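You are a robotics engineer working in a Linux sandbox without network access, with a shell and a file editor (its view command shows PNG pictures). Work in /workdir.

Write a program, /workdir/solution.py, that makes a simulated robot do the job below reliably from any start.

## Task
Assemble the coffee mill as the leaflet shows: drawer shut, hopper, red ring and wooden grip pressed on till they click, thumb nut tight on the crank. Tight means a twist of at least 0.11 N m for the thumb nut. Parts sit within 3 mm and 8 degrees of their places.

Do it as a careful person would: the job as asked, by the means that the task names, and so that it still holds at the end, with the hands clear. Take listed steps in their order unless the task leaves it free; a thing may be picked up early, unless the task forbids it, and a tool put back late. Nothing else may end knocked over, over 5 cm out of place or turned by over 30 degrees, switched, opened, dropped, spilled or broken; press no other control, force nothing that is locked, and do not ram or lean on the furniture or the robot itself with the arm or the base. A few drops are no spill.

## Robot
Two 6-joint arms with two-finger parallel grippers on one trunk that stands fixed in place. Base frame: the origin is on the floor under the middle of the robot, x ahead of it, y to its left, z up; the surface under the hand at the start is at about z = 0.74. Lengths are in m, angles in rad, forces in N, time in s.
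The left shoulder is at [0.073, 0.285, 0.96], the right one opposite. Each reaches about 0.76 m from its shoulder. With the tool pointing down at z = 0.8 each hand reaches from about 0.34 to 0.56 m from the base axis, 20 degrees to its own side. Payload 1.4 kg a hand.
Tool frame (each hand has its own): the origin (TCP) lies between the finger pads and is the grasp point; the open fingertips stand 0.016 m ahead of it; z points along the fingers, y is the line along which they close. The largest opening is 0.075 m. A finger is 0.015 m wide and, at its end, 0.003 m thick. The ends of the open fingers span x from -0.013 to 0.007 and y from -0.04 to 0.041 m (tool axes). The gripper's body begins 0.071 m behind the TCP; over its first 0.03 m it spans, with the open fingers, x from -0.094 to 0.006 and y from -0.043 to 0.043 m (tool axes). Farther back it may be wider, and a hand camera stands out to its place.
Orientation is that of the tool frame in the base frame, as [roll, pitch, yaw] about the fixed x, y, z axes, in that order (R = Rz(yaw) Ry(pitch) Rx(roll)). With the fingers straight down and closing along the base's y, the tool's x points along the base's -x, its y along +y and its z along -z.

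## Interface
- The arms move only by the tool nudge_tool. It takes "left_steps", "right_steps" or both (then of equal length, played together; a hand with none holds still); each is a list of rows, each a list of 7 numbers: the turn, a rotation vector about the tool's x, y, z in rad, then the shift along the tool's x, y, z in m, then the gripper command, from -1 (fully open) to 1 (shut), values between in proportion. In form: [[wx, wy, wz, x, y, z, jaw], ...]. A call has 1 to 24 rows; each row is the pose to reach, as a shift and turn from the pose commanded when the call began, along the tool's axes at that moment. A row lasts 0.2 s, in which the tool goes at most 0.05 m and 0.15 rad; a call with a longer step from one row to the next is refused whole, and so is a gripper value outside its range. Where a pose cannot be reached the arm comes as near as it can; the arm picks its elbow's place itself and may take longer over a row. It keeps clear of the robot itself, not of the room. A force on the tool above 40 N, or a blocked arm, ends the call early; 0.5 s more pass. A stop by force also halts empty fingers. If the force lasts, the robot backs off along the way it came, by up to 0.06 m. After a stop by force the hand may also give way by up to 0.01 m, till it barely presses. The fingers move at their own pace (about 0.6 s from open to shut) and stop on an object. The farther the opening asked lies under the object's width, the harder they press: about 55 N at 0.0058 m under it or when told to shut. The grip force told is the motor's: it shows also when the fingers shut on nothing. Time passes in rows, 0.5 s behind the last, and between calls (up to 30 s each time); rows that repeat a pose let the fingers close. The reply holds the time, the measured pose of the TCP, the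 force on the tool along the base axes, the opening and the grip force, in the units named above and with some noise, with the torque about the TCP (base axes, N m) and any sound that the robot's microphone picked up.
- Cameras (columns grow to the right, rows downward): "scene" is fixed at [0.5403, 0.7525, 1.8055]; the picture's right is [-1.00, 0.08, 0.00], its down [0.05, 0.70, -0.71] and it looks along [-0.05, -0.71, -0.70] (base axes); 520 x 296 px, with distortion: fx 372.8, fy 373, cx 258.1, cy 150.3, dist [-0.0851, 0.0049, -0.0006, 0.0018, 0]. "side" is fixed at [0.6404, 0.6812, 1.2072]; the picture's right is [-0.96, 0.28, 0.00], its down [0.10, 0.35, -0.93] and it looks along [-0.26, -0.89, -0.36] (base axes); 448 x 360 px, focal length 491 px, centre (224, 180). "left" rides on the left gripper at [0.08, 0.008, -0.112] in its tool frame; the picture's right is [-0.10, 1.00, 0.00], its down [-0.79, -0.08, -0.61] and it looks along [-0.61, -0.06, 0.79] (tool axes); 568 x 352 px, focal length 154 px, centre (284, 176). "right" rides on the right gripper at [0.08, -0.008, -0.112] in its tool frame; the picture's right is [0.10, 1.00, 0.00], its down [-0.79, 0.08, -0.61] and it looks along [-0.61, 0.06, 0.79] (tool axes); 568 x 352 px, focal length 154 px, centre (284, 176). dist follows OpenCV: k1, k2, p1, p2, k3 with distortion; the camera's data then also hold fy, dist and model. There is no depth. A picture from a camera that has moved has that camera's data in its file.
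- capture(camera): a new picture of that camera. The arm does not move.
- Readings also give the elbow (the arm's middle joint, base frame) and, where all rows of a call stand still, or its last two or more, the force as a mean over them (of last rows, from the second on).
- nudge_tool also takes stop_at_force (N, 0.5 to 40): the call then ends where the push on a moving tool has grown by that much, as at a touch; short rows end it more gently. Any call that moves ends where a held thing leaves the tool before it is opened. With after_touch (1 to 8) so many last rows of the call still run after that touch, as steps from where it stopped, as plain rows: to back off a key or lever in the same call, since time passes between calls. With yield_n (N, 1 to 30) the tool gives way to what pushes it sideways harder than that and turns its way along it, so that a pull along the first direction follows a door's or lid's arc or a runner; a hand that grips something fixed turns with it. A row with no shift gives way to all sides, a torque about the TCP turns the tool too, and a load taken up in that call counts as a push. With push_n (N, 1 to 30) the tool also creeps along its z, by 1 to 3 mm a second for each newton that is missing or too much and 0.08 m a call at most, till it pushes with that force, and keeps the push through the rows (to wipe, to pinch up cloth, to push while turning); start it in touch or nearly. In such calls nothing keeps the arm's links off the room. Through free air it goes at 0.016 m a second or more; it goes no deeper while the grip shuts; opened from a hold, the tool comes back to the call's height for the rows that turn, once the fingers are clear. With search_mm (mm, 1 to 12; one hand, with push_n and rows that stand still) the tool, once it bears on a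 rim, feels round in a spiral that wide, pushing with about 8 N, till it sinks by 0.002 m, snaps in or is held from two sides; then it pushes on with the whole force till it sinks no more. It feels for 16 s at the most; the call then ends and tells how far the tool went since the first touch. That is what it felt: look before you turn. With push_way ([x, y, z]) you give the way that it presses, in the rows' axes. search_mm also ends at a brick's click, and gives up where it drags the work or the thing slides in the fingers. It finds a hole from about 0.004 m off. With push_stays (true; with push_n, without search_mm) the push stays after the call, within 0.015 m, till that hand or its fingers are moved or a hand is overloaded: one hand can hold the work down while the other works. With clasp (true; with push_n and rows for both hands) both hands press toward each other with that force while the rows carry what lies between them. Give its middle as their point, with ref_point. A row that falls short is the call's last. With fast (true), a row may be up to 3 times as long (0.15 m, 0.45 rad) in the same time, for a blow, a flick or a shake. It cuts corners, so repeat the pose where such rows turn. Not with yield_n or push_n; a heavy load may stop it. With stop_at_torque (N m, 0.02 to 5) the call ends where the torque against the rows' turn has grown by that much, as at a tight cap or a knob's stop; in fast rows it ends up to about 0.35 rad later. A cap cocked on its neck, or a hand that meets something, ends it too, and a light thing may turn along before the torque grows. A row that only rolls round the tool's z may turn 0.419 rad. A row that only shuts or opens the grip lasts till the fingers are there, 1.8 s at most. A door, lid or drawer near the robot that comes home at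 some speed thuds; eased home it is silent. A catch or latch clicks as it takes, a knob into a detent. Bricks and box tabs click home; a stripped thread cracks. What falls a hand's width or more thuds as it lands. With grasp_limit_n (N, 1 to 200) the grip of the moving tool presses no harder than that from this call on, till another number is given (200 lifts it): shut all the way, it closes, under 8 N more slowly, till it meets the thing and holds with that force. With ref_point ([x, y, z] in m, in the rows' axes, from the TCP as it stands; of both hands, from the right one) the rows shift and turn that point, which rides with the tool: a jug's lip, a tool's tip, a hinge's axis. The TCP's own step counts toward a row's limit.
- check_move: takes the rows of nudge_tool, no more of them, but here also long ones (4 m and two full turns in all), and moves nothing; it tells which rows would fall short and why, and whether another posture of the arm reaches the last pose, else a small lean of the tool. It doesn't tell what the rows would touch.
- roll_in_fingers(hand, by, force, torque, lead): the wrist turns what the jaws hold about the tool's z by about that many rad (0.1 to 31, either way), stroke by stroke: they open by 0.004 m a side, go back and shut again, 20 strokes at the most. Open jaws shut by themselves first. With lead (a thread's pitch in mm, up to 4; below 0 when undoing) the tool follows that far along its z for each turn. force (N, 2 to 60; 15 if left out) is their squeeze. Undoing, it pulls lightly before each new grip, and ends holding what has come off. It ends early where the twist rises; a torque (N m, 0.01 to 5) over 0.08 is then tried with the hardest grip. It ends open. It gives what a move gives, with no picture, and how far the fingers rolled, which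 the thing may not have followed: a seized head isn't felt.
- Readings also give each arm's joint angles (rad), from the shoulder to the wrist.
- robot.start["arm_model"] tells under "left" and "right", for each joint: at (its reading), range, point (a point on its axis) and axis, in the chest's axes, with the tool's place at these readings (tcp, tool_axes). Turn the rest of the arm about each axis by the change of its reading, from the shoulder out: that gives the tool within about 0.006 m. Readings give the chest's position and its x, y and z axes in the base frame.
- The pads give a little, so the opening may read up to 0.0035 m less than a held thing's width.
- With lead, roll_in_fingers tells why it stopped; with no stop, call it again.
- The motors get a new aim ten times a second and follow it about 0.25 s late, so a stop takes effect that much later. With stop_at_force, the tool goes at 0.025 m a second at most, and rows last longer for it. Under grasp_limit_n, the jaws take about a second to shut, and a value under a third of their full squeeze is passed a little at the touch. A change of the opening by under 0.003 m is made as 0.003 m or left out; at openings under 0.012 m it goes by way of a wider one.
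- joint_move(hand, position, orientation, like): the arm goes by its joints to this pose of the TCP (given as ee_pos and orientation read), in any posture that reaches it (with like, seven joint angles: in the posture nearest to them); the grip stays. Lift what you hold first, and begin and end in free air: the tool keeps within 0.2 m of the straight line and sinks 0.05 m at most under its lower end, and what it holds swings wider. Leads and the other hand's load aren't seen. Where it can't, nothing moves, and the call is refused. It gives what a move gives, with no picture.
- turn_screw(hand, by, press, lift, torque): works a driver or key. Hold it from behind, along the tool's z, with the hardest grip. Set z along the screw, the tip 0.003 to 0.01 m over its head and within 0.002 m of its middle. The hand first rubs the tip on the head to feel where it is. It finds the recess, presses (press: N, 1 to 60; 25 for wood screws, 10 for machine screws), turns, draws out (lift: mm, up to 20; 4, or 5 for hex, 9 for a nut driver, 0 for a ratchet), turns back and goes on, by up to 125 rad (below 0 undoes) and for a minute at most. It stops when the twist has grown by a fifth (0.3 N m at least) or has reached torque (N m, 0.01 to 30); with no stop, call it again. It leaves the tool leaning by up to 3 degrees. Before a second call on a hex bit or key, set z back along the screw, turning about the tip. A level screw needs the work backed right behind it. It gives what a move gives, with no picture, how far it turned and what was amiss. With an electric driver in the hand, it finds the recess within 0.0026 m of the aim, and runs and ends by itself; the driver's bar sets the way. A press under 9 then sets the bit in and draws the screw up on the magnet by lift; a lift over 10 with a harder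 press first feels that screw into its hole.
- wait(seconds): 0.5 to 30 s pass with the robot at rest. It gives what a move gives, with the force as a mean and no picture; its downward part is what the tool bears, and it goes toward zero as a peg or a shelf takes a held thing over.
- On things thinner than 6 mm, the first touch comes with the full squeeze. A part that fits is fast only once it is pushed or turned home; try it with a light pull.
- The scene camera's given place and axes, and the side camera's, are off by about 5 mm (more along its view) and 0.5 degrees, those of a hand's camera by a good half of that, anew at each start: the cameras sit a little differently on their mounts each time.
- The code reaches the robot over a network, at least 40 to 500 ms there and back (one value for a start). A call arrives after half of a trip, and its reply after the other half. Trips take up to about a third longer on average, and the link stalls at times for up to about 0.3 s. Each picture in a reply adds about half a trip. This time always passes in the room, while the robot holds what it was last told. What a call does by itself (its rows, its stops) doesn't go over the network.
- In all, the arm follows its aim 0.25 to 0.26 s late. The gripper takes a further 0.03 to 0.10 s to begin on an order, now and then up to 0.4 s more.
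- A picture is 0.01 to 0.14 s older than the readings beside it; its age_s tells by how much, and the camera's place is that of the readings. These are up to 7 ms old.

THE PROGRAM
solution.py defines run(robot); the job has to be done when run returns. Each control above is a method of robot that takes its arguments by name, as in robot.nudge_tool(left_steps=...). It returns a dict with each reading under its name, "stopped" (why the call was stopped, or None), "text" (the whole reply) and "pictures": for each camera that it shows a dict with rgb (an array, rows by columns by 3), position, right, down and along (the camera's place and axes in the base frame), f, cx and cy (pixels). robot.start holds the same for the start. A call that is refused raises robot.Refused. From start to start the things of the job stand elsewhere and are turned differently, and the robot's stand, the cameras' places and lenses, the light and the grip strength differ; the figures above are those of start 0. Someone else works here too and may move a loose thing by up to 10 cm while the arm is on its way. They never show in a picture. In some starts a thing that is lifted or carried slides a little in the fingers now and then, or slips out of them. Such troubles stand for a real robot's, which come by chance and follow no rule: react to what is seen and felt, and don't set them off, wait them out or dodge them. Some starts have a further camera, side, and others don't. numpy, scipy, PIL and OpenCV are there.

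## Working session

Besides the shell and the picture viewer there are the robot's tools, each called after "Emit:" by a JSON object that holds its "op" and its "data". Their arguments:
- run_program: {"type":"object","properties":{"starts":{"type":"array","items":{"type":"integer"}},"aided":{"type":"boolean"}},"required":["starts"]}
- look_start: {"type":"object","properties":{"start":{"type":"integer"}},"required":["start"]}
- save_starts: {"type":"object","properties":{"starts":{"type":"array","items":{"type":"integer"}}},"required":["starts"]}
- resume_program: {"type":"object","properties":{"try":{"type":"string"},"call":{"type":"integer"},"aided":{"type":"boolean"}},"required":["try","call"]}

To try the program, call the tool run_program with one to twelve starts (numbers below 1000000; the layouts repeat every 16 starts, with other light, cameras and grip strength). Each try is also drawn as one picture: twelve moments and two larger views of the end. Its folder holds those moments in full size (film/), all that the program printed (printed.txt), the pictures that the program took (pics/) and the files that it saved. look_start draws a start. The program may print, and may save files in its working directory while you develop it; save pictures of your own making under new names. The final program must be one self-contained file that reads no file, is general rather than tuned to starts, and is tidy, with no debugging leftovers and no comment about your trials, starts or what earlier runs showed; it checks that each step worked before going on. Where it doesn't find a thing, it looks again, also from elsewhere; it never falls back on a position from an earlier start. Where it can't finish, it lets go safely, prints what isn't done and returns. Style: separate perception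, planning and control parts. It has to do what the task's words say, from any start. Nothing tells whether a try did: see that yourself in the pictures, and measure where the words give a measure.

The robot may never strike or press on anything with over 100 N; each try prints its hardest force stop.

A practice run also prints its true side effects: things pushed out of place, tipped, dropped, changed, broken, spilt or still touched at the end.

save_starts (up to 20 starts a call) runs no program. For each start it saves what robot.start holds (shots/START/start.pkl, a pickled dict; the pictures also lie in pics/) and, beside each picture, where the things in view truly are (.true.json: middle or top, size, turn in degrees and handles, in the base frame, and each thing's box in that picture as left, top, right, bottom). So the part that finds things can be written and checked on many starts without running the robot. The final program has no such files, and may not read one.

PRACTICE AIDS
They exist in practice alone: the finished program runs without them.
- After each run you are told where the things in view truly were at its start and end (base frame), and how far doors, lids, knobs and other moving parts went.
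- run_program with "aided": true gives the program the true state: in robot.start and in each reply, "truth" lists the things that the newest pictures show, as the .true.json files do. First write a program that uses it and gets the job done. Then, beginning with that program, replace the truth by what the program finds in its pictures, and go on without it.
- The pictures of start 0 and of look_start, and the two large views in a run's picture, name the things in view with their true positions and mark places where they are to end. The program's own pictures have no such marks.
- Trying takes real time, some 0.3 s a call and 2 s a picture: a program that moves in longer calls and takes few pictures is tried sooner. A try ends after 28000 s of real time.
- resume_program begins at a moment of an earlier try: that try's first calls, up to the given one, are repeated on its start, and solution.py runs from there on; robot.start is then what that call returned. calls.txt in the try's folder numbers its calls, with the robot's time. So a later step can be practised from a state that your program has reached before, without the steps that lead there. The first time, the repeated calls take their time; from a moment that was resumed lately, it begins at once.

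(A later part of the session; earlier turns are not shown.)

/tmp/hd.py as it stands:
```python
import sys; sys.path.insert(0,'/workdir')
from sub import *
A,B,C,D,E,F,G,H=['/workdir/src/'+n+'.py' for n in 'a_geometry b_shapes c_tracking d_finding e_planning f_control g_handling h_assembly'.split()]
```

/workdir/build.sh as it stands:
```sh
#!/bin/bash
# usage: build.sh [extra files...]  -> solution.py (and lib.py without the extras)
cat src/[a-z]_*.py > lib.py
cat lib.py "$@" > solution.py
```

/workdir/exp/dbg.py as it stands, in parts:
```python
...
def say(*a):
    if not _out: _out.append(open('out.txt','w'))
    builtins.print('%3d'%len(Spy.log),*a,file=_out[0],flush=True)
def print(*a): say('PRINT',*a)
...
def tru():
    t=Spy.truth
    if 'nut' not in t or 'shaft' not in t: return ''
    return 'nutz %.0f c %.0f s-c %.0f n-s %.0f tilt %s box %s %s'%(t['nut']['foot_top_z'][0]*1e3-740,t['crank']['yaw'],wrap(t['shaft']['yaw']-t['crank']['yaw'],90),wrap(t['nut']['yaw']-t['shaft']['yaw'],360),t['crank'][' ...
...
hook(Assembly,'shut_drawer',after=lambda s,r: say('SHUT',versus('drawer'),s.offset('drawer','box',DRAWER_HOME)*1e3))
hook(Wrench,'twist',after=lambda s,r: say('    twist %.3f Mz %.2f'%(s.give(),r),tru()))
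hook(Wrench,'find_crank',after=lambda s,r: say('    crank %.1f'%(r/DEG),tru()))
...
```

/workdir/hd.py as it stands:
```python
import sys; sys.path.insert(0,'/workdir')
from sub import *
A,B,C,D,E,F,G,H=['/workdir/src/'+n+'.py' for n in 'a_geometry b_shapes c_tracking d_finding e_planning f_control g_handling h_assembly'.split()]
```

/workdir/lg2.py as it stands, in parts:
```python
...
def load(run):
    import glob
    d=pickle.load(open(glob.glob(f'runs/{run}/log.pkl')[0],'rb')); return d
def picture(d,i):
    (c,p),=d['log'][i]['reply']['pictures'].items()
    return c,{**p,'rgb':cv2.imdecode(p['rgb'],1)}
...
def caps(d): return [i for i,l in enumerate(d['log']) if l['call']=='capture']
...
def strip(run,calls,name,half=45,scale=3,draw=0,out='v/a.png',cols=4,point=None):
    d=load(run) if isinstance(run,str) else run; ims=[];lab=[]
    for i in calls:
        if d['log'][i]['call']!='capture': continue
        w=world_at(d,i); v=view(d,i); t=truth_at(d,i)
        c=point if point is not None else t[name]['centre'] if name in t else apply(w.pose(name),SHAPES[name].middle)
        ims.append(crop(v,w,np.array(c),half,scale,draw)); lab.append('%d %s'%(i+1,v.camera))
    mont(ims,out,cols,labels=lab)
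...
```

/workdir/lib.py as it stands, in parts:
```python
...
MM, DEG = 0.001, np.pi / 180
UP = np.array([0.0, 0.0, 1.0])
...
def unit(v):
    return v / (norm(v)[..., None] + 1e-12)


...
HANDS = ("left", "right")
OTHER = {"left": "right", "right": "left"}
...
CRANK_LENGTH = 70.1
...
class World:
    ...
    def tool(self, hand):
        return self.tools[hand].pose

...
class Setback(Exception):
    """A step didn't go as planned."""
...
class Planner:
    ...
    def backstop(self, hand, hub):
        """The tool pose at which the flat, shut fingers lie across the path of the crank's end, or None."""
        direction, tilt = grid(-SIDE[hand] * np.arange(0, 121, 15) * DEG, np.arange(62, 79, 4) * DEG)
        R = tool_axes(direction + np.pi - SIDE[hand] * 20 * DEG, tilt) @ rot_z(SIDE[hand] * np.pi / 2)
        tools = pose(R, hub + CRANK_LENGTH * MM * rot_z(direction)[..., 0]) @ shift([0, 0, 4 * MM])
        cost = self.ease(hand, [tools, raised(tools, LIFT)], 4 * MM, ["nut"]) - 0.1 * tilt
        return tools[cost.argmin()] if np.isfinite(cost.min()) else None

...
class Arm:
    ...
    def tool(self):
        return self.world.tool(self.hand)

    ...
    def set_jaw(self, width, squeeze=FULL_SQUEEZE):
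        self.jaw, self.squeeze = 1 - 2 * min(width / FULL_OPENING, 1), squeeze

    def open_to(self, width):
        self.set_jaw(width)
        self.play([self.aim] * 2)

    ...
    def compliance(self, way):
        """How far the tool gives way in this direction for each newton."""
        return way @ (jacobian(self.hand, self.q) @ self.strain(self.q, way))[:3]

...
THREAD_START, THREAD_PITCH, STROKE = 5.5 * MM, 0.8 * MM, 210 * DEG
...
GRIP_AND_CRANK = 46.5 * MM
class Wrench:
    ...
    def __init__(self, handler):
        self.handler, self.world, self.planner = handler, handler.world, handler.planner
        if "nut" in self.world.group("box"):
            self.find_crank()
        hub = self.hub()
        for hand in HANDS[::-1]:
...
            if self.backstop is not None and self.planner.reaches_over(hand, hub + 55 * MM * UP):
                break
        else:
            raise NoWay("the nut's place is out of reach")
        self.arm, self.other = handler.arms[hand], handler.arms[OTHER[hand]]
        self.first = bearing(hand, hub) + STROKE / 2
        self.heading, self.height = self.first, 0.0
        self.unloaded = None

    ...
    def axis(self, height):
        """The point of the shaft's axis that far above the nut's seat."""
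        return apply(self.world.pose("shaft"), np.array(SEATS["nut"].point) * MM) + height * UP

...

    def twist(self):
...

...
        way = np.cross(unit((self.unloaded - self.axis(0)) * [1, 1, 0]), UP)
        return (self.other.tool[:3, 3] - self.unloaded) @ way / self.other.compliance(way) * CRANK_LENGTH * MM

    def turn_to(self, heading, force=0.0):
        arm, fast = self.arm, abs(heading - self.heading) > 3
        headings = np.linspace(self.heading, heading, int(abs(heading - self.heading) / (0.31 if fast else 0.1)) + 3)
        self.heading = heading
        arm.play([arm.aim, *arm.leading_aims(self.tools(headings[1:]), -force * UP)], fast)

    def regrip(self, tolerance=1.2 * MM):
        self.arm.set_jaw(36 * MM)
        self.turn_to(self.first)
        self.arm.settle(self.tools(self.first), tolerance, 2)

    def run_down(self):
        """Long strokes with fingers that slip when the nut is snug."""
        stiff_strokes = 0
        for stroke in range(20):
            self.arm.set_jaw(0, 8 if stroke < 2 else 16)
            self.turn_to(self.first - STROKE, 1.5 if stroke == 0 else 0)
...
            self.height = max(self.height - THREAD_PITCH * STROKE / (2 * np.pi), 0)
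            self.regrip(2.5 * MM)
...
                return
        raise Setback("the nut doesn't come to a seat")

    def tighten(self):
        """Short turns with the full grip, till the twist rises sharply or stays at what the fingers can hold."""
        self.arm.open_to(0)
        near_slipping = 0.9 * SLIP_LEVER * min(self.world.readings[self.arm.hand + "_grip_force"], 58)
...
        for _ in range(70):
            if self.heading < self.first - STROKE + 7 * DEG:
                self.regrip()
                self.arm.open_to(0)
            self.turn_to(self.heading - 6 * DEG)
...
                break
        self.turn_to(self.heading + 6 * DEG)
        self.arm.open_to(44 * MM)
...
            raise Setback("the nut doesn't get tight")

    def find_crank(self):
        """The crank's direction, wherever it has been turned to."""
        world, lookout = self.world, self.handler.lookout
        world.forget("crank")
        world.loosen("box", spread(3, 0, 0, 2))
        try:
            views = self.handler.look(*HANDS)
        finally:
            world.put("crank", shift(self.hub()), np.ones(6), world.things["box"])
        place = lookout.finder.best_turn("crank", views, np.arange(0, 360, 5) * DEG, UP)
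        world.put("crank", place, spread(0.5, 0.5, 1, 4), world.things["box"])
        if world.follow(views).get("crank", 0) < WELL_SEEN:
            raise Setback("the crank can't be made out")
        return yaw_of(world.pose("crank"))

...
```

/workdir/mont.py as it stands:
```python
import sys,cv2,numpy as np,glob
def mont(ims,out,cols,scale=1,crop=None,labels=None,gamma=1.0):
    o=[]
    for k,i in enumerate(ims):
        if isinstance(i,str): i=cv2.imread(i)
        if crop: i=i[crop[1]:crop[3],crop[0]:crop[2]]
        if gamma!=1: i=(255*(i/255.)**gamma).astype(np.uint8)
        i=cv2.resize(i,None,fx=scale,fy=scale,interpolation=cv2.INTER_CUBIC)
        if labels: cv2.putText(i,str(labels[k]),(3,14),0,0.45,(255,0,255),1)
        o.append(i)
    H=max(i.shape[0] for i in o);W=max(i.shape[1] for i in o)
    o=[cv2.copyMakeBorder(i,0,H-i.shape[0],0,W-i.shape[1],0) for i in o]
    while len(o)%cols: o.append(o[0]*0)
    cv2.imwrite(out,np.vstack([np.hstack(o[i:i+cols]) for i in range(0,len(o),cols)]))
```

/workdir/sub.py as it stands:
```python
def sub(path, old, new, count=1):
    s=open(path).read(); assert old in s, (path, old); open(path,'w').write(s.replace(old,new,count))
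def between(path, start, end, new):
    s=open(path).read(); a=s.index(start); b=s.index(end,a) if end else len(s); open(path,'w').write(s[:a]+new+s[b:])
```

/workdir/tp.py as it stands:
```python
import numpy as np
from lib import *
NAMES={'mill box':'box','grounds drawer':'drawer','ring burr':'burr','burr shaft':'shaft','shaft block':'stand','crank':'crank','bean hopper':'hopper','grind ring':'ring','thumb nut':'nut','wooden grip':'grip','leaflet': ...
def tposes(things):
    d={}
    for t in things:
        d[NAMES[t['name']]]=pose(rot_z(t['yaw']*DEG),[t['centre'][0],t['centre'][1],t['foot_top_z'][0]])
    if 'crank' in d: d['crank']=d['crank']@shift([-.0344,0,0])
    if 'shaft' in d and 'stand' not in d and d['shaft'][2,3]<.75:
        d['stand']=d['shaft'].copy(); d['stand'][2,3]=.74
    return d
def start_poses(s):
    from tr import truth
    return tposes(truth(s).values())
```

```bash
cd /workdir && cat src/c_tracking.py | sed -n 1,465p
```

```text
# ======================================================================================
# Perception: pictures and outlines
# ======================================================================================

Body = namedtuple("Body", "shape pose frame")
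Outline = namedtuple("Outline", "points pixels normals owners inside outside")

# Colours of the materials as parts of the table's colour.
TINT = np.array([[1, 1, 1], [.40, .31, .29], [.62, .43, .27], [.75, .62, .42], [.22, .23, .26],
                 [.70, .72, .78], [.62, .48, .14], [.85, .28, .28], [.25, .25, .26], [.25, .25, .26],
                 [.40, .31, .29]])
WHITE = 180.0
STRESS_HUE = 2 * np.eye(3) - 1 / 3


def colour_code(tints):
    """Colours in a measure that is zero for the table, and in which shade counts for less than hue."""
    return np.log((tints + 0.1) / 1.1) @ (3 * np.eye(3) - 2 / 3)


def is_bare(tints):
    code = colour_code(tints)
    return (code.mean(-1) > -0.36) & (code.std(-1) < 0.17)


def stated_pose(picture):
    axes = np.c_[picture["right"], picture["down"], picture["along"]]
    return pose(Rotation.from_matrix(axes).as_matrix(), picture["position"])


class View:
    """One picture with its lens; `pose` is the best estimate of where the camera was."""

    def __init__(self, camera, picture, readings):
        self.camera, self.readings = camera, readings
        self.image = picture["rgb"].astype(np.float32)
        self.size = np.array(self.image.shape[1::-1])
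        self.focal = np.array([picture["f"], picture.get("fy", picture["f"])])
        self.centre = np.array([picture["cx"], picture["cy"]]) - 0.5
        self.lens = picture.get("dist")
        self.pose = stated_pose(picture)
        self.robot = []
        self.image *= WHITE / self.table_colour()

    def table_colour(self):
        pixels = np.c_[tuple(grid(np.arange(0, self.size[0], 6), np.arange(0, self.size[1], 6)))]
        working = (np.abs(self.on_plane(pixels, TABLE_Z)[:, :2] - [0.47, 0]) < [0.22, 0.45]).all(1)
        colours = self.image[tuple((pixels[working] if working.sum() > 150 else pixels).T[::-1])]
        return np.median(colours[colours.sum(1) >= 0.7 * np.percentile(colours.sum(1), 85)], axis=0) + 1

    def tints(self):
        """The colours as parts of the colour that the table has nearby."""
        table = is_bare(self.image / WHITE)[..., None].astype(np.float32)
        sums = cv2.GaussianBlur(np.dstack([self.image * table, table]), (0, 0), 20)
        return self.image / ((sums[..., :3] + 0.01 * WHITE) / (sums[..., 3:] + 0.01))

    def tints_at(self, points):
        return cv2.remap(self.tints, self.project(points).astype(np.float32), None, cv2.INTER_LINEAR, borderValue=(1, 1, 1))

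    def shows(self, points, things):
        """Which of the points lie in the picture where neither the robot nor one of these things is."""
        free = self.covers(self.project(points))
        free[free] = cast(things + self.robot, self.pose[:3, 3], unit(points[free] - self.pose[:3, 3]))[2] < 0
        return free

    def on_plane(self, pixels, height):
        """Where the rays through these pixels come down to that height; far away if they don't."""
        rays, eye = self.rays(pixels), self.pose[:3, 3]
        return eye + rays * ((height - eye[2]) / np.minimum(rays[:, 2:], -0.01))

    def bend(self, xy):
        """The lens's distortion of points on the unit plane."""
        k1, k2, p1, p2, k3 = self.lens
        x, y = xy[..., 0], xy[..., 1]
        rr = np.minimum(x * x + y * y, 1.5 * ((self.size / 2 / self.focal) ** 2).sum())
        skew = np.stack([2 * p1 * x * y + p2 * (rr + 2 * x * x), p1 * (rr + 2 * y * y) + 2 * p2 * x * y], -1)
        return xy * (rr * (k1 + rr * (k2 + rr * k3)))[..., None] + np.clip(skew, -0.05, 0.05)

    def local(self, points):
        return (points - self.pose[:3, 3]) @ self.pose[:3, :3]

    def project(self, points):
        q = self.local(points)
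        xy = np.where(q[..., 2:] > 0.015, q[..., :2] / np.maximum(q[..., 2:], 0.015), 50.0)
        if self.lens is not None:
            xy = xy + self.bend(xy)
        return xy * self.focal + self.centre

    def rays(self, pixels):
        xy = seen = (pixels - self.centre) / self.focal
        for _ in range(0 if self.lens is None else 5):
            xy = seen - self.bend(xy)
        return unit(np.c_[xy, np.ones(len(xy))] @ self.pose[:3, :3].T)

    def covers(self, pixels, border=3):
        return ((pixels >= border) & (pixels <= self.size - 1 - border)).all(-1)

    def slopes(self, line):
        """How far each outline point moves along its normal (px) with a twist of the scene."""
        q, n = self.local(line.points), line.normals * self.focal
        g = (np.c_[n, -(n * q[:, :2]).sum(1) / q[:, 2]] / q[:, 2:]) @ self.pose[:3, :3].T
        return np.c_[g, np.cross(line.points, g)]


def outline(view, bodies, wanted):
    """Where the bodies with the indices `wanted` should show a change of material."""
    eye, found = view.pose[:3, 3], [np.zeros((0, 10))]
    for k in wanted:
        shape, T, _ = bodies[k]
        if view.covers(view.project(apply(T, shape.corners))).any():
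            p, t, inset = map(np.vstack, zip(*[s.edges(apply(inv(T), eye)) for s in shape.solids]))
            found.append(np.c_[apply(T, p), t @ T[:3, :3].T, inset @ T[:3, :3].T, np.full(len(p), k)])
    rows = np.vstack(found)
    rows = rows[view.covers(view.project(rows[:, :3]))]
    rows = rows[cast(bodies, eye, unit(rows[:, :3] - eye))[0] > norm(rows[:, :3] - eye) - 0.7 * MM]
    pixels = view.project(rows[:, :3])
    normals = unit(view.project(rows[:, :3] + 1e-4 * rows[:, 3:6]) - pixels)[:, ::-1] * [-1, 1]
    across = np.vstack([pixels + s * normals for s in (-1.8, -0.15, 0.15, 1.8)])
    depth, material, _ = (a.reshape(4, -1) for a in cast(bodies, eye, view.rays(across)))
    keep = np.flatnonzero((material[1] != material[2]) & (material[0] == material[1]) & (material[2] == material[3]))
    keep = keep[np.unique((pixels[keep] // 2) @ [1, 1000], return_index=True)[1]]
    flip = (depth[1] > depth[2])[keep]
    points = rows[keep, :3] + rows[keep, 6:9]
    near, far = np.where(flip, material[2:0:-1, keep], material[1:3, keep])
    return Outline(points, view.project(points), normals[keep] * np.where(flip, -1, 1)[:, None],
                   rows[keep, 9].astype(int), near, far)


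def likeness(change, inside, outside):
    """How strongly changes of colour speak for an edge between two materials; shadows may undo all but the hue."""
    expected = TINT[outside] - TINT[inside]
    tinge = expected - expected.mean(1, keepdims=True)
    plain = np.einsum("nsc,nc->ns", change @ STRESS_HUE, unit(expected @ STRESS_HUE))
    hue = 2 * np.maximum(np.einsum("nsc,nc->ns", change, unit(tinge) * (norm(tinge) > 0.12)[:, None]), 0)
    shaded = np.hypot(hue, np.minimum(np.abs(change.sum(-1)) / np.sqrt(3), 1.5 * hue))
    either_way = (outside == ROBOT) | ((inside == STEEL) & (outside == TABLE))
    return np.where(either_way[:, None], norm(change @ STRESS_HUE), np.maximum(plain, shaded))


def find_edges(view, line, reach):
    """For each outline point: how far along its normal (px) the picture shows that edge, and how clearly."""
    steps = np.arange(-np.ceil(reach.max()) - 1, np.ceil(reach.max()) + 1.1, 0.5)
    profile = 0
    for aside in (-0.8, 0, 0.8):
        at = line.pixels + aside * line.normals[:, ::-1] * [1, -1]
        at = (at[:, None] + steps[:, None] * line.normals[:, None]).astype(np.float32)
        profile = profile + cv2.remap(view.image, at, None, cv2.INTER_CUBIC, borderMode=cv2.BORDER_REPLICATE) / 3
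    score = likeness(profile[:, 2:] - profile[:, :-2], line.inside, line.outside)
    steps, mid = steps[2:-2], score[:, 1:-1]
    peaks = np.where((mid >= score[:, 2:]) & (mid > score[:, :-2]) & (np.abs(steps) <= reach[:, None]), mid, 0)
    best = (peaks * np.exp(-(steps / reach[:, None]) ** 2)).argmax(1)
    rows = np.arange(len(best))
    before, top, after = score[rows, best], peaks[rows, best], score[rows, best + 2]
    offset = steps[best] + 0.25 * (before - after) / np.minimum(before - 2 * top + after, -1e-6)
    clear = top > 5
    return np.where(clear, offset, 0), np.where(clear, top ** 2 / (top ** 2 + 20 ** 2), 0)


# ======================================================================================
# Perception: one Kalman filter for the arms' errors, the cameras and the things
# ======================================================================================

def spread(xy, z, lean, yaw):
    """Standard deviations of a pose, from mm and degrees."""
    return np.array([xy * MM, xy * MM, z * MM, lean * DEG, lean * DEG, yaw * DEG])


PLAY = spread(0.7, 0.6, 0.17, 0.17)
EDGE_NOISE, EDGE_BIAS = 0.5, np.array([0.12, 0.12, 0.25])
WELL_SEEN, FEW_POINTS = 0.5, 14
CELL = 5 * MM
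TABLE_GRID = np.stack(np.meshgrid(np.arange(0.1, 0.95, CELL), np.arange(-0.85, 0.85, CELL), TABLE_Z, indexing="ij"), -1)[:, :, 0]


def carried(R, origin):
    """Turns steps along and about the axes R, at `origin`, into twists about the base's origin."""
    x, y, z = origin
    return np.block([[R, np.array([[0, -z, y], [z, 0, -x], [-y, x, 0]]) @ R], [np.zeros((3, 3)), R]])


class Frame:
    """An uncertain pose that rides on a parent frame, or on the room."""
    size = 6

    def __init__(self, name, parent, value):
        self.name, self.parent, self.value = name, parent, value
        self.slot = None

    def parent_pose(self):
        return np.eye(4) if self.parent is None else self.parent.pose

    @property
    def pose(self):
        return self.parent_pose() @ self.value

    def correct(self, step):
        self.value = twisted(self.value, step)

    def effect(self):
        return carried(self.parent_pose()[:3, :3], self.pose[:3, 3])


class Linkage(Frame):
    """An arm's tool pose: the read joint angles, their unknown offsets, and their sag under weight."""
    size = 10

    def __init__(self, hand, parent):
        super().__init__(hand, parent, np.array([0, 0, 0, 0, 0, 0, 0.005, 0.005, 0.05, 0.1]))
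        self.q = np.zeros(6)

    def sag(self, q):
        """The lever arms of the weights that bend the second to the fifth joint."""
        shoulder, elbow, wrist, tool = chain(self.name, q)
        out, finger = rot_z(SIDE[self.name] * q[..., 0])[..., 0], tool[..., :3, 2]
        at_wrist = ((WRIST * wrist[..., :3, 0] + 0.07 * finger) * out).sum(-1)
        at_elbow = at_wrist + 1.6 * ((wrist[..., :3, 3] - elbow) * out).sum(-1)
        at_shoulder = at_elbow + 2.8 * ((elbow - shoulder) * out).sum(-1)
        sideways = 0.07 * SIDE[self.name] * (np.cross(finger, UP) * wrist[..., :3, 2]).sum(-1)
        return np.stack([at_shoulder, at_elbow, at_wrist, sideways], -1)

    def misreading(self, q):
        return self.value[:6] + (self.sag(q) * self.value[6:]) @ np.eye(4, 6, 1)

    def mounting(self):
        return self.parent.pose @ shift(-ARM_BASE[self.name])

    def true_joints(self, q):
        return q + self.misreading(q)

    @property
    def pose(self):
        return self.mounting() @ forward(self.name, self.true_joints(self.q))

    def correct(self, step):
        self.value = self.value + step

    def effect(self):
        steps = jacobian(self.name, self.true_joints(self.q)) @ np.c_[np.eye(6), np.eye(6, 4, -1) * self.sag(self.q)]
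        return carried(self.parent.pose[:3, :3], self.pose[:3, 3]) @ steps


def read_pose(reply, hand):
    return pose(Rotation.from_euler("xyz", reply[hand + "_orientation"]).as_matrix(), reply[hand + "_ee_pos"])


def limb_pose(start, end):
    z = unit(end - start)
    y = unit(np.cross(z, [0.01, 0.02, 1]))
    return pose(np.stack([np.cross(y, z), y, z], -1), start)


class World:
    """What is believed about the arms and the things, and how surely."""

    def __init__(self, start):
        self.frames, self.cov = [], np.zeros((0, 0))
        self.links, self.tools, self.cameras, self.mounts, self.opening = {}, {}, {}, {}, {}
        for hand in HANDS:
            base = self.add(Frame("base", None, pose(rot_y(-0.015), ARM_BASE[hand])), spread(7, 5, 0.6, 0.2))
            self.links[hand] = self.add(Linkage(hand, base), [.015, .025, .025, .05, .04, .04, .01, .015, .06, .08])
            self.tools[hand] = self.add(Frame(hand, self.links[hand], np.eye(4)), PLAY)
            self.mounts[hand] = inv(read_pose(start, hand)) @ stated_pose(start["pictures"][hand])
            self.cameras[hand] = self.add(Frame("camera", self.tools[hand], self.mounts[hand]), spread(3, 3, .3, .3))
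        for name, picture in start["pictures"].items():
            if name not in HANDS:
                self.cameras[name] = self.add(Frame("camera", None, stated_pose(picture)), spread(7, 7, 0.5, 0.5))
        self.things = {name: self.add(Frame(name, None, np.eye(4)), np.ones(6)) for name in SHAPES}
        self.known, self.fixtures = set(), []
        self.table = np.ones(TABLE_GRID.shape[:2], bool)
        self.take_readings(start)

    def add(self, frame, sigma):
        frame.slot = slice(len(self.cov), len(self.cov) + frame.size)
        self.frames.append(frame)
        self.cov = np.pad(self.cov, (0, frame.size))
        self.cov[frame.slot, frame.slot] = np.diag(np.square(sigma))
        return frame

    def pose(self, name):
        return self.things[name].pose

    def tool(self, hand):
        return self.tools[hand].pose

    def put(self, name, T, sigma, parent=None):
        """Believe anew that a thing is at T, riding on `parent`; sigma is along the parent's axes."""
        frame = self.things[name]
        frame.parent = parent
        frame.value = inv(frame.parent_pose()) @ T
        self.cov[frame.slot] = self.cov[:, frame.slot] = 0
        self.known.update(self.group(name))
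        self.loosen(name, sigma)

    def forget(self, name):
        self.known.difference_update(self.group(name))

    def loose(self):
        """The things that are neither held nor ride on another."""
        return [name for name, frame in self.things.items() if frame.parent is None]

    def missing(self):
        return [name for name in self.loose() if name not in self.known]

    def holder(self, name):
        return next((hand for hand in HANDS if self.things[name].parent is self.tools[hand]), None)

    def loosen(self, name, sigma):
        slot = self.things[name].slot
        self.cov[slot, slot] += np.diag(np.square(sigma) + 1e-12)

    def take_readings(self, reply):
        self.readings = reply
        for hand in HANDS:
            self.move_joints(hand, inverse(hand, read_pose(reply, hand), 0))
            self.opening[hand] = reply[hand + "_grip_width"]

    def move_joints(self, hand, q):
        """The small error that the arm's model leaves over fades as the posture changes."""
        link, play = self.links[hand], self.tools[hand]
        way = np.abs(q - link.q).max()
        kept = np.exp(-way / 0.4 - min(way / 0.06, 0.06))
        link.q = q
        play.value = twisted(np.eye(4), kept * difference(play.value, np.eye(4)))
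        self.cov[play.slot] *= kept
        self.cov[:, play.slot] *= kept
        self.cov[play.slot, play.slot] += (1 - kept ** 2) * np.diag(PLAY ** 2)

    def joints_for(self, hand, T):
        """The joint readings at which the tool truly is at T (one pose or a stack)."""
        link = self.links[hand]
        q = inverse(hand, inv(link.mounting()) @ T @ inv(self.tools[hand].value))
        return q - link.misreading(q - link.misreading(q))

    def arm_shapes(self, hand, q, opening):
        """An arm's pieces from the fingers up, where they truly are for one or many joint readings."""
        link = self.links[hand]
        shoulder, elbow, wrist, tool = chain(hand, link.true_joints(q))
        pieces = hand_shapes(tool, opening) + [(WRIST_MOTORS, wrist), (LIMB, limb_pose(elbow, wrist[..., :3, 3])),
                                               (LIMB, limb_pose(shoulder, elbow))]
        return [(shape, link.mounting() @ T) for shape, T in pieces]

    def arm_bodies(self, hand):
        pieces = hand_shapes(self.tool(hand), self.opening[hand])
        pieces += self.arm_shapes(hand, self.links[hand].q, 0)[len(pieces):]
        return [Body(shape, T, None) for shape, T in pieces]

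    def robot_bodies(self, camera):
        """The robot as a camera sees it; only a hand's own fingers are followed."""
        bodies = [Body(TRUNK, np.eye(4), None)]
        for hand in HANDS:
            arm = self.arm_bodies(hand)
            bodies += [b._replace(frame=self.tools[hand]) for b in arm[:2]] + [arm[2]] if hand == camera else arm
        return bodies

    def on_table(self, points):
        """Which of the stacked point sets lie wholly over the table."""
        cells = np.clip((points - TABLE_GRID[0, 0])[..., :2] // CELL, 0, np.array(self.table.shape) - 1).astype(int)
        return self.table[cells[..., 0], cells[..., 1]].all(-1)

    def thing_bodies(self, without=()):
        return [Body(SHAPES[name], self.pose(name), self.things[name])
                for name in SHAPES if name in self.known and name not in without] + self.fixtures

    def group(self, name):
        """The thing and all that rides on it."""
        return [name] + [rider for other, frame in self.things.items() if frame.parent is self.things[name]
                         for rider in self.group(other)]

    def motion(self, frame):
        """The twist of a frame for a step in each of the filter's unknowns."""
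        S = np.zeros((6, len(self.cov)))
        while frame is not None:
            S[:, frame.slot] = frame.effect()
            frame = frame.parent
        return S

    def save(self):
        return [(f.parent, f.value) for f in self.frames], self.cov.copy(), set(self.known)

    def restore(self, saved):
        for frame, (parent, value) in zip(self.frames, saved[0]):
            frame.parent, frame.value = parent, value
        self.cov, self.known = saved[1].copy(), set(saved[2])

    def sightings(self, view, names, narrowing):
        """The edges that one picture shows near the outlines, for each followed frame."""
        view.pose = self.cameras[view.camera].pose
        bodies = self.thing_bodies() + self.robot_bodies(view.camera)
        line = outline(view, bodies, [k for k, b in enumerate(bodies) if b.frame and b.frame.name in names])
        unsure = (line.inside == ROBOT) | ((line.inside == LID) & (line.outside == CHERRY))
        line = Outline(*(a[~unsure] for a in line))
        slopes, camera = view.slopes(line), self.motion(self.cameras[view.camera])
        groups, reach = [], np.full(len(slopes), 2.0)
        for frame in dict.fromkeys(bodies[k].frame for k in line.owners):
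            own = np.isin(line.owners, [k for k, b in enumerate(bodies) if b.frame is frame])
            if own.sum() >= 5:
                S = self.motion(frame) - camera
                doubt = np.sqrt(((slopes[own] @ (S @ self.cov @ S.T)) * slopes[own]).sum(1))
                reach[own] = np.maximum(np.minimum(2.5 * doubt, 16) * narrowing, 2)
                groups.append((frame.name, own, S))
        if not groups:
            return []
        offset, clarity = find_edges(view, line, reach)
        return [Sighting(name, S, np.c_[slopes[own], line.normals[own], np.ones(own.sum())],
                         offset[own], clarity[own], reach[own], (line.inside[own] != STEEL) + 0.25)
                for name, own, S in groups]

    def fit(self, views, names):
        """Corrects the belief by the outlines of `names`; tells for each how much of it was seen in place."""
        prior, total = np.linalg.inv(self.cov), np.zeros(len(self.cov))
        for round_ in range(9):
            seen = [s for view in views for s in self.sightings(view, names, 0.65 ** round_)]
            step = np.zeros(len(total))
            for strictness in (1, 2, 3, 3):
                H, b = prior.copy(), -prior @ total
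                for sighting in seen:
                    own_H, own_b = sighting.equations(step, strictness)
                    H, b = H + own_H, b + own_b
                step = np.linalg.solve(H, b)
            for frame in self.frames:
                frame.correct(step[frame.slot])
            total += step
            if all(s.reach.max() <= 2 and np.abs(s.moved(step)).mean() < 0.25 for s in seen):
                break
        cov = np.linalg.inv(H)
        self.cov = (cov + cov.T) / 2
        counts = {}
        for sighting in seen:
            counts[sighting.name] = counts.get(sighting.name, 0) + sighting.count(step)
        return {name: hits / points for name, (hits, points) in counts.items() if points >= FEW_POINTS}

    def follow(self, views):
        """Fits all known things; those that aren't where they were are left out of the correction."""
        names, saved, matches = self.known | set(HANDS), self.save(), {}
        while True:
            matches.update(self.fit(views, names))
            missing = {name for name in names if matches.get(name, 1) < WELL_SEEN}
            if not missing:
                break
            names -= missing
            self.restore(saved)
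        for view in views:
            view.pose, view.robot = self.cameras[view.camera].pose, self.robot_bodies(view.camera)
        return matches


class Sighting(namedtuple("Sighting", "name motion slopes offset clarity reach weight")):
    """The edges found for one frame in one picture. They share a small unknown shift and swelling."""

    def moved(self, step):
        return self.slopes[:, :6] @ (self.motion @ step)

    def equations(self, step, strictness):
        miss = (self.offset - self.moved(step)) * strictness / (self.reach + 0.5)
        weighted = self.slopes.T * (self.clarity / (1 + miss ** 2) ** 2 / (EDGE_NOISE * self.reach / 2) ** 2)
        H, b = weighted @ self.slopes, weighted @ self.offset
        shared = H[:6, 6:] @ np.linalg.inv(H[6:, 6:] + np.diag(EDGE_BIAS ** -2))
        return self.motion.T @ (H[:6, :6] - shared @ H[6:, :6]) @ self.motion, self.motion.T @ (b[:6] - shared @ b[6:])

    def count(self, step):
        hit = (np.abs(self.offset - self.moved(step)) < 1) & (self.clarity > 0.15)
        return np.array([self.weight[hit].sum(), self.weight.sum()])
```

```bash
cd /workdir && cat > /tmp/e.py <<'EOF'
from hd import *
sub(H,"self.backstop = self.planner.backstop(OTHER[hand], hub)","self.backstop = self.planner.backstop(OTHER[hand], hub + 7 * MM * UP)")
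between(H,"    def run_down(self):","    def find_crank(self):",'''    def run_down(self):
        """Long strokes with fingers that slip when the nut is snug."""
        stiff_strokes = 0
        for stroke in range(20):
            self.arm.set_jaw(0, 8 if stroke < 2 else 16)
            self.turn_to(self.first - STROKE, 1.5 if stroke == 0 else 0)
            stiff_strokes = stiff_strokes + 1 if self.twist() > FREE_RUNNING else stiff_strokes / 2
            self.height = max(self.height - THREAD_PITCH * STROKE / (2 * np.pi), 0)
            self.regrip(2.5 * MM)
            if stroke > 1 and stiff_strokes > 1.2:
                return
        raise Setback("the nut doesn't come to a seat")

    def tighten(self):
        """Short turns with the full grip, till the twist rises sharply or stays at what the fingers can hold."""
        self.arm.open_to(0)
        near_slipping = 0.9 * SLIP_LEVER * min(self.world.readings[self.arm.hand + "_grip_force"], 58)
        twists, peaks = [], [self.give()] * 2
        for _ in range(70):
            if self.heading < self.first - STROKE + 7 * DEG:
                self.regrip()
                self.arm.open_to(0)
            self.turn_to(self.heading - 6 * DEG)
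            twists.append(self.twist())
            peaks.append(max(self.give(), peaks[-1]))
            hard = np.greater(twists, near_slipping)
            at_stop = hard[-1] and (peaks[-1] > peaks[-3] + 0.035 or hard.sum() > 5)
            if at_stop or len(twists) > 7 and max(twists[-7:]) < FREE_RUNNING:
                break
        self.turn_to(self.heading + 6 * DEG)
        self.arm.open_to(44 * MM)
        if sorted(twists[-7:])[-2:][0] < TIGHT + WRIST_FRICTION:
            raise Setback("the nut doesn't get tight")

''')
between(H,"    def twist(self):","    def turn_to(self",'''    def twist(self):
        """The clockwise twist (N m) that the turning wrist reads."""
        return self.world.readings[self.arm.hand + "_wrist_torque"][2]

    def give(self):
        """The clockwise twist (N m) that it takes for the crank to push the soft arm aside as far as it has."""
        way = np.cross(unit((self.unloaded - self.axis(0)) * [1, 1, 0]), UP)
        return (self.other.tool[:3, 3] - self.unloaded) @ way / self.other.compliance(way) * CRANK_LENGTH * MM

''')
sub(H,"TIGHT, SLIP_LEVER = 0.11, 6.9 * MM","TIGHT, FREE_RUNNING, WRIST_FRICTION, SLIP_LEVER = 0.11, 0.1, 0.08, 6.9 * MM")
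sub('/workdir/exp/dbg.py',"say('    twist %.3f Mz %.2f'%r,tru())","say('    twist %.3f Mz %.2f'%(s.give(),r),tru())")
EOF
python3 /tmp/e.py && ./build.sh exp/dbg.py; cat t10.py lg2.py; python3 - <<'EOF'
import pickle
for r in ('022_start3','022_start13','022_start5','022_start8'):
    L=pickle.load(open(f'/workdir/runs/{r}/log.pkl','rb'))['log']
    last={}
    for i,e in enumerate(L):
        for t in e['reply'].get('truth') or []:
            if t['name'] in('burr shaft','shaft block'): last[t['name']]=t
    print(r,len(L),[{k:v for k,v in t.items() if k in('centre','tilt','yaw','foot_top_z','size')} for t in last.values()])
EOF
```

```text
import sys,time
from lg2 import *
d=load(sys.argv[1]); name=sys.argv[2]; ims=[];lab=[]
for g in [g for g in groups(d) if len(g)>2 and int(sys.argv[3])<=g[0]<=int(sys.argv[4])]:
    w=full_world(d,g[0]); t=truth_at(d,g[-1]); vs=[view(d,i) for i in g]; L=Lookout(None,w); tf=L.try_find; t0=time.time()
    def spy(n,vs,f):
        r=tf(n,vs,f); print(' ',n,'col %.2f tot %.2f lean %.0f spin %.0f'%(f.score,r,lean_of(w.pose(n))/DEG,spin_of(w.pose(n))/DEG),err(w,t,n)); return r
    L.try_find=spy; L.review(vs); L.locate(vs,PLAIN); print(g[0]+1,w.missing(),'%.0fs'%(time.time()-t0),t[name]['centre'],t[name]['yaw'],t[name]['tilt'])
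    for v in list(L.near_views(name,vs))[:2]: ims.append(crop(v,w,np.array(t[name]['centre']),42,3,1)); lab.append('%d %s'%(g[0],v.camera))
mont(ims,'v/a.png',4,labels=lab)
import pickle,cv2,numpy as np
from tp import *
from mont import mont
np.set_printoptions(precision=2,suppress=True,linewidth=200)
def load(run):
    import glob
    d=pickle.load(open(glob.glob(f'runs/{run}/log.pkl')[0],'rb')); return d
def picture(d,i):
    (c,p),=d['log'][i]['reply']['pictures'].items()
    return c,{**p,'rgb':cv2.imdecode(p['rgb'],1)}
def view(d,i): return View(*picture(d,i),([d['start']]+[l['reply'] for l in d['log'][:i] if l['call']!='capture'])[-1])
def caps(d): return [i for i,l in enumerate(d['log']) if l['call']=='capture']
def world_at(d,i):
    w=World(d['start']); s=d['log'][i]['world']
    for f,(p,v) in zip(w.frames,s['frames']): f.parent=None if p is None else w.frames[p]; f.value=v
    n=len(s['cov']); w.cov[:n,:n]=s['cov']; w.known=set(s['known']); w.opening=dict(s['opening'])
    for h in HANDS: w.links[h].q=s['q'][h]
    return w
def crop(v,w,centre,half=45,scale=4,draw=False,gamma=.6):
    v.pose=w.cameras[v.camera].pose
    c=v.project(np.array([centre]))[0]
    up=v.project(np.array([centre])+[0,0,.01])[0]-c; a=np.degrees(np.arctan2(up[0],-up[1]))
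    M=cv2.getRotationMatrix2D(tuple(map(float,c)),float(a),scale); M[:,2]+=half*scale-c
    im=cv2.warpAffine((255*np.clip(v.image[...,::-1]/255,0,1)**gamma).astype(np.uint8),M,(int(2*half*scale),)*2,flags=cv2.INTER_CUBIC)
    if draw:
        bodies=w.thing_bodies()+w.robot_bodies(v.camera)
        line=outline(v,bodies,[k for k,b in enumerate(bodies) if b.frame])
        if len(line.pixels):
          off,cl=find_edges(v,line,np.full(len(line.pixels),2.5)); f=lambda p:tuple((M[:,:2]@p+M[:,2]).round().astype(int))
          for p,n,o,c in zip(line.pixels,line.normals,off,cl):
            if draw>1 and c>.15: cv2.line(im,f(p),f(p+n*o*3),(0,0,255))
            cv2.circle(im,f(p),1 if scale>3 else 0,(0,255,0) if c>.15 else (255,0,0),-1)
    return im
def truth_at(d,i):
    t={}
    for l in [dict(reply=d['start'])]+d['log'][:i+1]: t.update({NAMES[x['name']]:x for x in l['reply'].get('truth') or []})
    return t
def strip(run,calls,name,half=45,scale=3,draw=0,out='v/a.png',cols=4,point=None):
    d=load(run) if isinstance(run,str) else run; ims=[];lab=[]
    for i in calls:
        if d['log'][i]['call']!='capture': continue
        w=world_at(d,i); v=view(d,i); t=truth_at(d,i)
        c=point if point is not None else t[name]['centre'] if name in t else apply(w.pose(name),SHAPES[name].middle)
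        ims.append(crop(v,w,np.array(c),half,scale,draw)); lab.append('%d %s'%(i+1,v.camera))
    mont(ims,out,cols,labels=lab)
def full_world(d,i):
    w=world_at(d,i); w.table=np.unpackbits(d['table'])[:w.table.size].reshape(w.table.shape)>0
    w.fixtures=[Body(LEAFLET,T,None) for T in d['fix']]; w.readings=view(d,i).readings
    return w
def groups(d,first=28):
    g=[]
    for i in caps(d):
        if i<first: continue
        if g and g[-1][-1]==i-1 and np.array_equal(d['log'][i]['world']['cov'],d['log'][i-1]['world']['cov']) and d['log'][i]['world']['known']==d['log'][i-1]['world']['known']: g[-1].append(i)
        else: g.append([i])
    return g
def err(w,t,name):
    T=w.pose(name); c=apply(T,SHAPES[name].middle)
    return (c-t[name]['centre'])*1e3
def aims_at(d,upto):
    """commanded joints after call number upto"""
    m=max((m for m in d['marks'].values() if m['call']<=upto),key=lambda m:m['call'])
    T={h:forward(h,m['arms'][h][0]) for h in HANDS}; jaw={h:m['arms'][h][2] for h in HANDS}
    for l in d['log'][m['call']:upto]:
        for h in HANDS:
            if h+'_steps' in l['args']:
                r=l['args'][h+'_steps'][-1]; T[h]=T[h]@pose(rot_exp(r[:3]),r[3:6]); jaw[h]=r[6]
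                if l['reply']['stopped']: T[h]=read_pose(l['reply'],h)
    return {h:inverse(h,T[h]) for h in HANDS},jaw,{h:m['arms'][h][1] for h in HANDS}
022_start3 410 [{'centre': [0.645, 0.483, 0.762], 'size': [0.025, 0.025, 0.124], 'yaw': -40.0, 'tilt': 109, 'foot_top_z': [0.728, 0.796]}, {'centre': [0.579, 0.479, 0.751], 'size': [0.056, 0.056, 0.023], 'yaw': -115.0, 'tilt': 0, 'foot_top_z': [0.74, 0.763]}]
022_start13 480 [{'centre': [0.573, 0.415, 0.762], 'size': [0.025, 0.025, 0.124], 'yaw': -95.0, 'tilt': 109, 'foot_top_z': [0.728, 0.795]}, {'centre': [0.636, 0.408, 0.751], 'size': [0.056, 0.056, 0.023], 'yaw': -94.0, 'tilt': 0, 'foot_top_z': [0.74, 0.763]}]
022_start5 302 [{'centre': [0.525, 0.307, 0.807], 'size': [0.025, 0.025, 0.124], 'yaw': -102.0, 'tilt': 0, 'foot_top_z': [0.745, 0.869]}, {'centre': [0.525, 0.307, 0.751], 'size': [0.056, 0.056, 0.023], 'yaw': -102.0, 'tilt': 0, 'foot_top_z': [0.74, 0.763]}]
022_start8 501 [{'centre': [0.299, 0.002, 0.86], 'size': [0.025, 0.025, 0.124], 'yaw': -148.0, 'tilt': 0, 'foot_top_z': [0.798, 0.921]}, {'centre': [0.665, 0.293, 0.751], 'size': [0.056, 0.056, 0.023], 'yaw': -82.0, 'tilt': 0, 'foot_top_z': [0.74, 0.763]}]
```

```bash
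cd /workdir && sed -n '/^# Geometry: solids/,$p' src/a_geometry.py | head -260; grep -n "^def \|^class " src/a_geometry.py | head -40
```

```text
# Geometry: solids (given in mm)
# ======================================================================================

TABLE, WALNUT, CHERRY, BEECH, IRON, STEEL, BRASS, RED, FINGER, ROBOT, LID = range(11)
EDGE_STEP, FEELER_STEP = 1.5 * MM, 9 * MM


def spaced(length, step=EDGE_STEP):
    count = max(1, int(round(length / step)))
    return (np.arange(count) + 0.5) / count


def bounding_ball(points):
    middle = (points.min(0) + points.max(0)) / 2
    return middle, norm(points - middle).max() + MM


class Hull:
    """The convex solid round some corners; `bevel` is the radius of its rounded edges."""

    def __init__(self, corners, material, bevel=0.0):
        self.material, self.bevel, self.round = material, bevel * MM, False
        self.corners = v = np.asarray(corners, float) * MM
        hull = ConvexHull(v)
        faces = hull.equations
        self.planes = faces[np.unique(faces.round(6) + 0.0, axis=0, return_index=True)[1]]
        rows, self.feelers = [], list(v)
        for f, near in enumerate(hull.neighbors):
            for g in near[(near > f) & (faces[near, :3] @ faces[f, :3] < 0.99999)]:
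                a, b = v[np.intersect1d(hull.simplices[f], hull.simplices[g])]
                rows += [(a + (b - a) * s, unit(b - a), faces[f, :3], faces[g, :3]) for s in spaced(norm(b - a))]
                self.feelers += [a + (b - a) * s for s in spaced(norm(b - a), FEELER_STEP)]
        self.ridges = np.array(rows).transpose(1, 0, 2)

    def edges(self, eye):
        """Points of the edges that face the eye, their tangents, and their shift by the bevel."""
        p, t, n1, n2 = self.ridges
        a, b = ((eye - p) * n1).sum(1) > 0, ((eye - p) * n2).sum(1) > 0
        out = unit(np.cross(t, eye - p))
        reach = (out * (n1 + n2)).sum(1)
        inset = -self.bevel * out * ((reach - np.sign(reach)) * (a != b))[:, None]
        return p[a | b], t[a | b], inset[a | b]

    def cast(self, eye, rays):
        slope = self.planes[:, :3] @ rays.T
        slope[slope == 0] = 1e-12
        t = -(self.planes[:, :3] @ eye + self.planes[:, 3])[:, None] / slope
        near, far = np.where(slope < 0, t, -np.inf).max(0), np.where(slope > 0, t, np.inf).min(0)
        return np.where((near < far) & (near > 0), near, np.inf)

    def distance(self, points):
        return (self.planes[:, :3] @ points.T + self.planes[:, 3:]).max(0)


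class Lathe:
    """A turned solid: a counter-clockwise profile of (radius, height), with a slot along x if asked."""

    def __init__(self, profile, material, at=(0, 0, 0), axes=None, slot=0.0):
        self.material, self.slot, self.round = material, slot * MM / 2, axes is None
        self.place = pose(axes, np.array(at) * MM)
        a = np.asarray(profile, float) * MM
        b = np.roll(a, -1, 0)
        rings = [(r * np.cos(w), r * np.sin(w), z, -np.sin(w), np.cos(w), 0)
                 for r, z in a[a[:, 0] > 0] for w in 2 * np.pi * spaced(2 * np.pi * r)]
        self.rings = np.array(rings)
        self.flanks = np.array([[*(p + (q - p) * s), *unit(q - p)]
                                for p, q in zip(a, b) if q[1] > p[1] for s in spaced(1.5 * norm(q - p))])
        bands = np.c_[a, b][(a[:, 0] > 0) | (b[:, 0] > 0)]
        level = bands[:, 1] == bands[:, 3]
        self.bands, self.discs, self.cones = (some.T[..., None] for some in (bands, bands[level], bands[~level]))
        self.corners = apply(self.place, [(r * np.cos(w), r * np.sin(w), z)
                                          for r, z in a for w in np.arange(12 if r else 1) * np.pi / 6])
        levels = [*a, *(p + (q - p) * s for p, q in zip(a, b) if q[1] - p[1] > 2 * FEELER_STEP
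                        for s in spaced(q[1] - p[1], 2 * FEELER_STEP))]
        self.feelers = apply(self.place, [(r * np.cos(w), r * np.sin(w), z) for r, z in levels
                                          for w in 2 * np.pi * spaced(2 * np.pi * r + FEELER_STEP, FEELER_STEP)])

    def edges(self, eye):
        e = (eye - self.place[:3, 3]) @ self.place[:3, :3]
        r, z, dr, dz = np.tile(self.flanks, (2, 1)).T
        cosine = (r + (e[2] - z) * dr / dz) / (norm(e[:2]) + 1e-9)
        angle = np.arctan2(e[1], e[0]) + np.repeat([1, -1], len(self.flanks)) * np.arccos(np.clip(cosine, -1, 1))
        c, s = np.cos(angle), np.sin(angle)
        rows = np.vstack([self.rings, np.c_[r * c, r * s, z, dr * c, dr * s, dz][np.abs(cosine) < 1]])
        rows = rows[np.abs(rows[:, 1]) >= self.slot]
        return apply(self.place, rows[:, :3]), rows[:, 3:] @ self.place[:3, :3].T, np.zeros((len(rows), 3))

    def cast(self, eye, rays):
        e, d = (eye - self.place[:3, 3]) @ self.place[:3, :3], rays @ self.place[:3, :3]
        flat, cross, off = d[:, 0] ** 2 + d[:, 1] ** 2, d[:, :2] @ e[:2], e[:2] @ e[:2]
        with np.errstate(divide="ignore", invalid="ignore"):
            r0, z0, r1, _ = self.discs
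            t = (z0 - e[2]) / d[:, 2]
            square = off + t * (2 * cross + t * flat)
            hits = [np.where((square - r0 ** 2) * (square - r1 ** 2) <= 0, t, -1)]
            r0, z0, r1, z1 = self.cones
            taper = (r1 - r0) / (z1 - z0)
            at_eye, rate = r0 + taper * (e[2] - z0), taper * d[:, 2]
            a, b = flat - rate ** 2, cross - at_eye * rate
            root = np.sqrt(b * b - a * (off - at_eye ** 2))
            for t in ((-b - root) / a, (-b + root) / a):
                z = e[2] + t * d[:, 2]
                hits.append(np.where((z - z0) * (z - z1) <= 0, t, -1))
        t = np.vstack(hits)
        return np.where((t > 0) & (np.abs(e[1] + t * d[:, 1]) >= self.slot), t, np.inf).min(0)

    def distance(self, points):
        p = (points - self.place[:3, 3]) @ self.place[:3, :3]
        r0, z0, r1, z1 = self.bands
        r, z, dr, dz = norm(p[:, :2]) - r0, p[:, 2] - z0, r1 - r0, z1 - z0
        s = np.clip((r * dr + z * dz) / (dr * dr + dz * dz), 0, 1)
        crossings = (((z > 0) != (z > dz)) & ((z * dr - r * dz) * dz > 0)).sum(0)
        return np.hypot(r - s * dr, z - s * dz).min(0) * (1 - 2 * (crossings % 2))


def block(x, y, z, material, bevel=0.0):
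    """A cuboid between the given ends; a single number stands for plus and minus that."""
    ends = [e if isinstance(e, tuple) else (-e, e) for e in (x, y, z)]
    return Hull(list(itertools.product(*ends)), material, bevel)


def drum(radius, z, material, at=(0, 0, 0), axes=None):
    return Lathe([(0, z[0]), (radius, z[0]), (radius, z[1]), (0, z[1])], material, at, axes)


class Shape:
    """A rigid thing made of solids."""

    def __init__(self, *solids):
        self.solids = solids
        self.balls = [bounding_ball(s.corners) for s in solids]
        self.corners = np.vstack([s.corners for s in solids])
        self.middle, self.radius = bounding_ball(self.corners)
        self.half, self.height = np.ptp(self.corners, axis=0) / 2, self.corners[:, 2].max()
        self.feelers = np.vstack([s.feelers for s in solids])

    def gap_to(self, points, limit):
        """The least distance of each of the stacked point sets, up to `limit`."""
        gap = np.full(points.shape[:-1], limit)
        near = (np.abs(points - self.middle) < self.half + limit).all(-1)
        if near.any():
            gap[near] = np.min([s.distance(points[near]) for s in self.solids], axis=0, initial=limit)
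        return gap.min(-1)


def gaps(moving, fixed, limit):
    """For each of the stacked poses of the moving shapes: the least distance to a fixed one, up to `limit`."""
    least = np.full(len(moving[0][1]), limit)
    for a, poses in moving:
        middles = apply(poses, a.middle[None])
        for b, T, *_ in fixed:
            near = np.flatnonzero((norm(middles[:, 0] - apply(T, b.middle)) < a.radius + b.radius + limit) & (least > 0))
            if len(near):
                near = near[b.gap_to(apply(inv(T), middles[near]), a.radius + limit) < a.radius + limit]
            for some in batches(near, 100):
                a_in_b = inv(T) @ poses[some]
                least[some] = np.min([least[some], b.gap_to(apply(a_in_b, a.feelers), limit),
                                      a.gap_to(apply(inv(a_in_b), b.feelers), limit)], axis=0)
    return least


def cast(bodies, eye, rays):
    """For unit rays from the eye: distance, material and list index of the nearest body."""
    depth = np.full(len(rays), np.inf)
    material, owner = np.full(len(rays), TABLE), np.full(len(rays), -1)
    for k, (shape, T, *_) in enumerate(bodies):
        to = apply(T, shape.middle) - eye
        near = np.flatnonzero(to @ to - np.maximum(rays @ to, 0) ** 2 < shape.radius ** 2)
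        if not len(near):
            continue
        e, d = (eye - T[:3, 3]) @ T[:3, :3], rays[near] @ T[:3, :3]
        for solid, (middle, radius) in zip(shape.solids, shape.balls):
            to = middle - e
            some = np.flatnonzero(to @ to - (d @ to) ** 2 < radius ** 2)
            if len(some):
                t = solid.cast(e, d[some])
                hit = t < depth[near[some]]
                index = near[some[hit]]
                depth[index], material[index], owner[index] = t[hit], solid.material, k
    return depth, material, owner


31:def rot_axis(axis, angle):
42:def rot_x(angle):
46:def rot_y(angle):
50:def rot_z(angle):
54:def rot_exp(w):
58:def rot_log(R):
62:def pose(R=None, p=(0, 0, 0)):
70:def shift(p):
74:def inv(T):
79:def apply(T, points):
86:def twisted(T, step):
91:def difference(T, start):
96:def norm(v):
100:def unit(v):
104:def wrap(angle, period=2 * np.pi):
108:def yaw_of(T):
112:def lean_of(T):
116:def spin_of(T):
121:def grid(*axes):
126:def batches(items, size):
148:def chain(hand, q):
159:def forward(hand, q):
163:def inverse(hand, T, least_bend=LEAST_BEND):
180:def joint_room(q):
185:def jacobian(hand, q):
190:def tool_axes(heading, tilt):
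195:def bearing(hand, point):
208:def spaced(length, step=EDGE_STEP):
213:def bounding_ball(points):
218:class Hull:
255:class Lathe:
316:def block(x, y, z, material, bevel=0.0):
322:def drum(radius, z, material, at=(0, 0, 0), axes=None):
326:class Shape:
346:def gaps(moving, fixed, limit):
362:def cast(bodies, eye, rays):
```

```bash
cd /workdir && python3 - <<'EOF'
from lg2 import *
d=load('022_start8')
cs=[i for i in caps(d) if 123<=i<=200 and picture(d,i)[0] in HANDS]
print([(i,picture(d,i)[0][0]) for i in cs])
cs=[i for i in cs if picture(d,i)[0]=='left' or i>178]
strip(d,cs[:12],'burr',half=36,scale=3,cols=6)
EOF
```

```text
[(125, 'l'), (128, 'l'), (135, 'l'), (144, 'l'), (145, 'r'), (148, 'l'), (150, 'l'), (156, 'l'), (164, 'l'), (165, 'r'), (168, 'l'), (169, 'r'), (176, 'l'), (179, 'l'), (186, 'l'), (189, 'l'), (190, 'r'), (193, 'l'), (194, 'r')]
```

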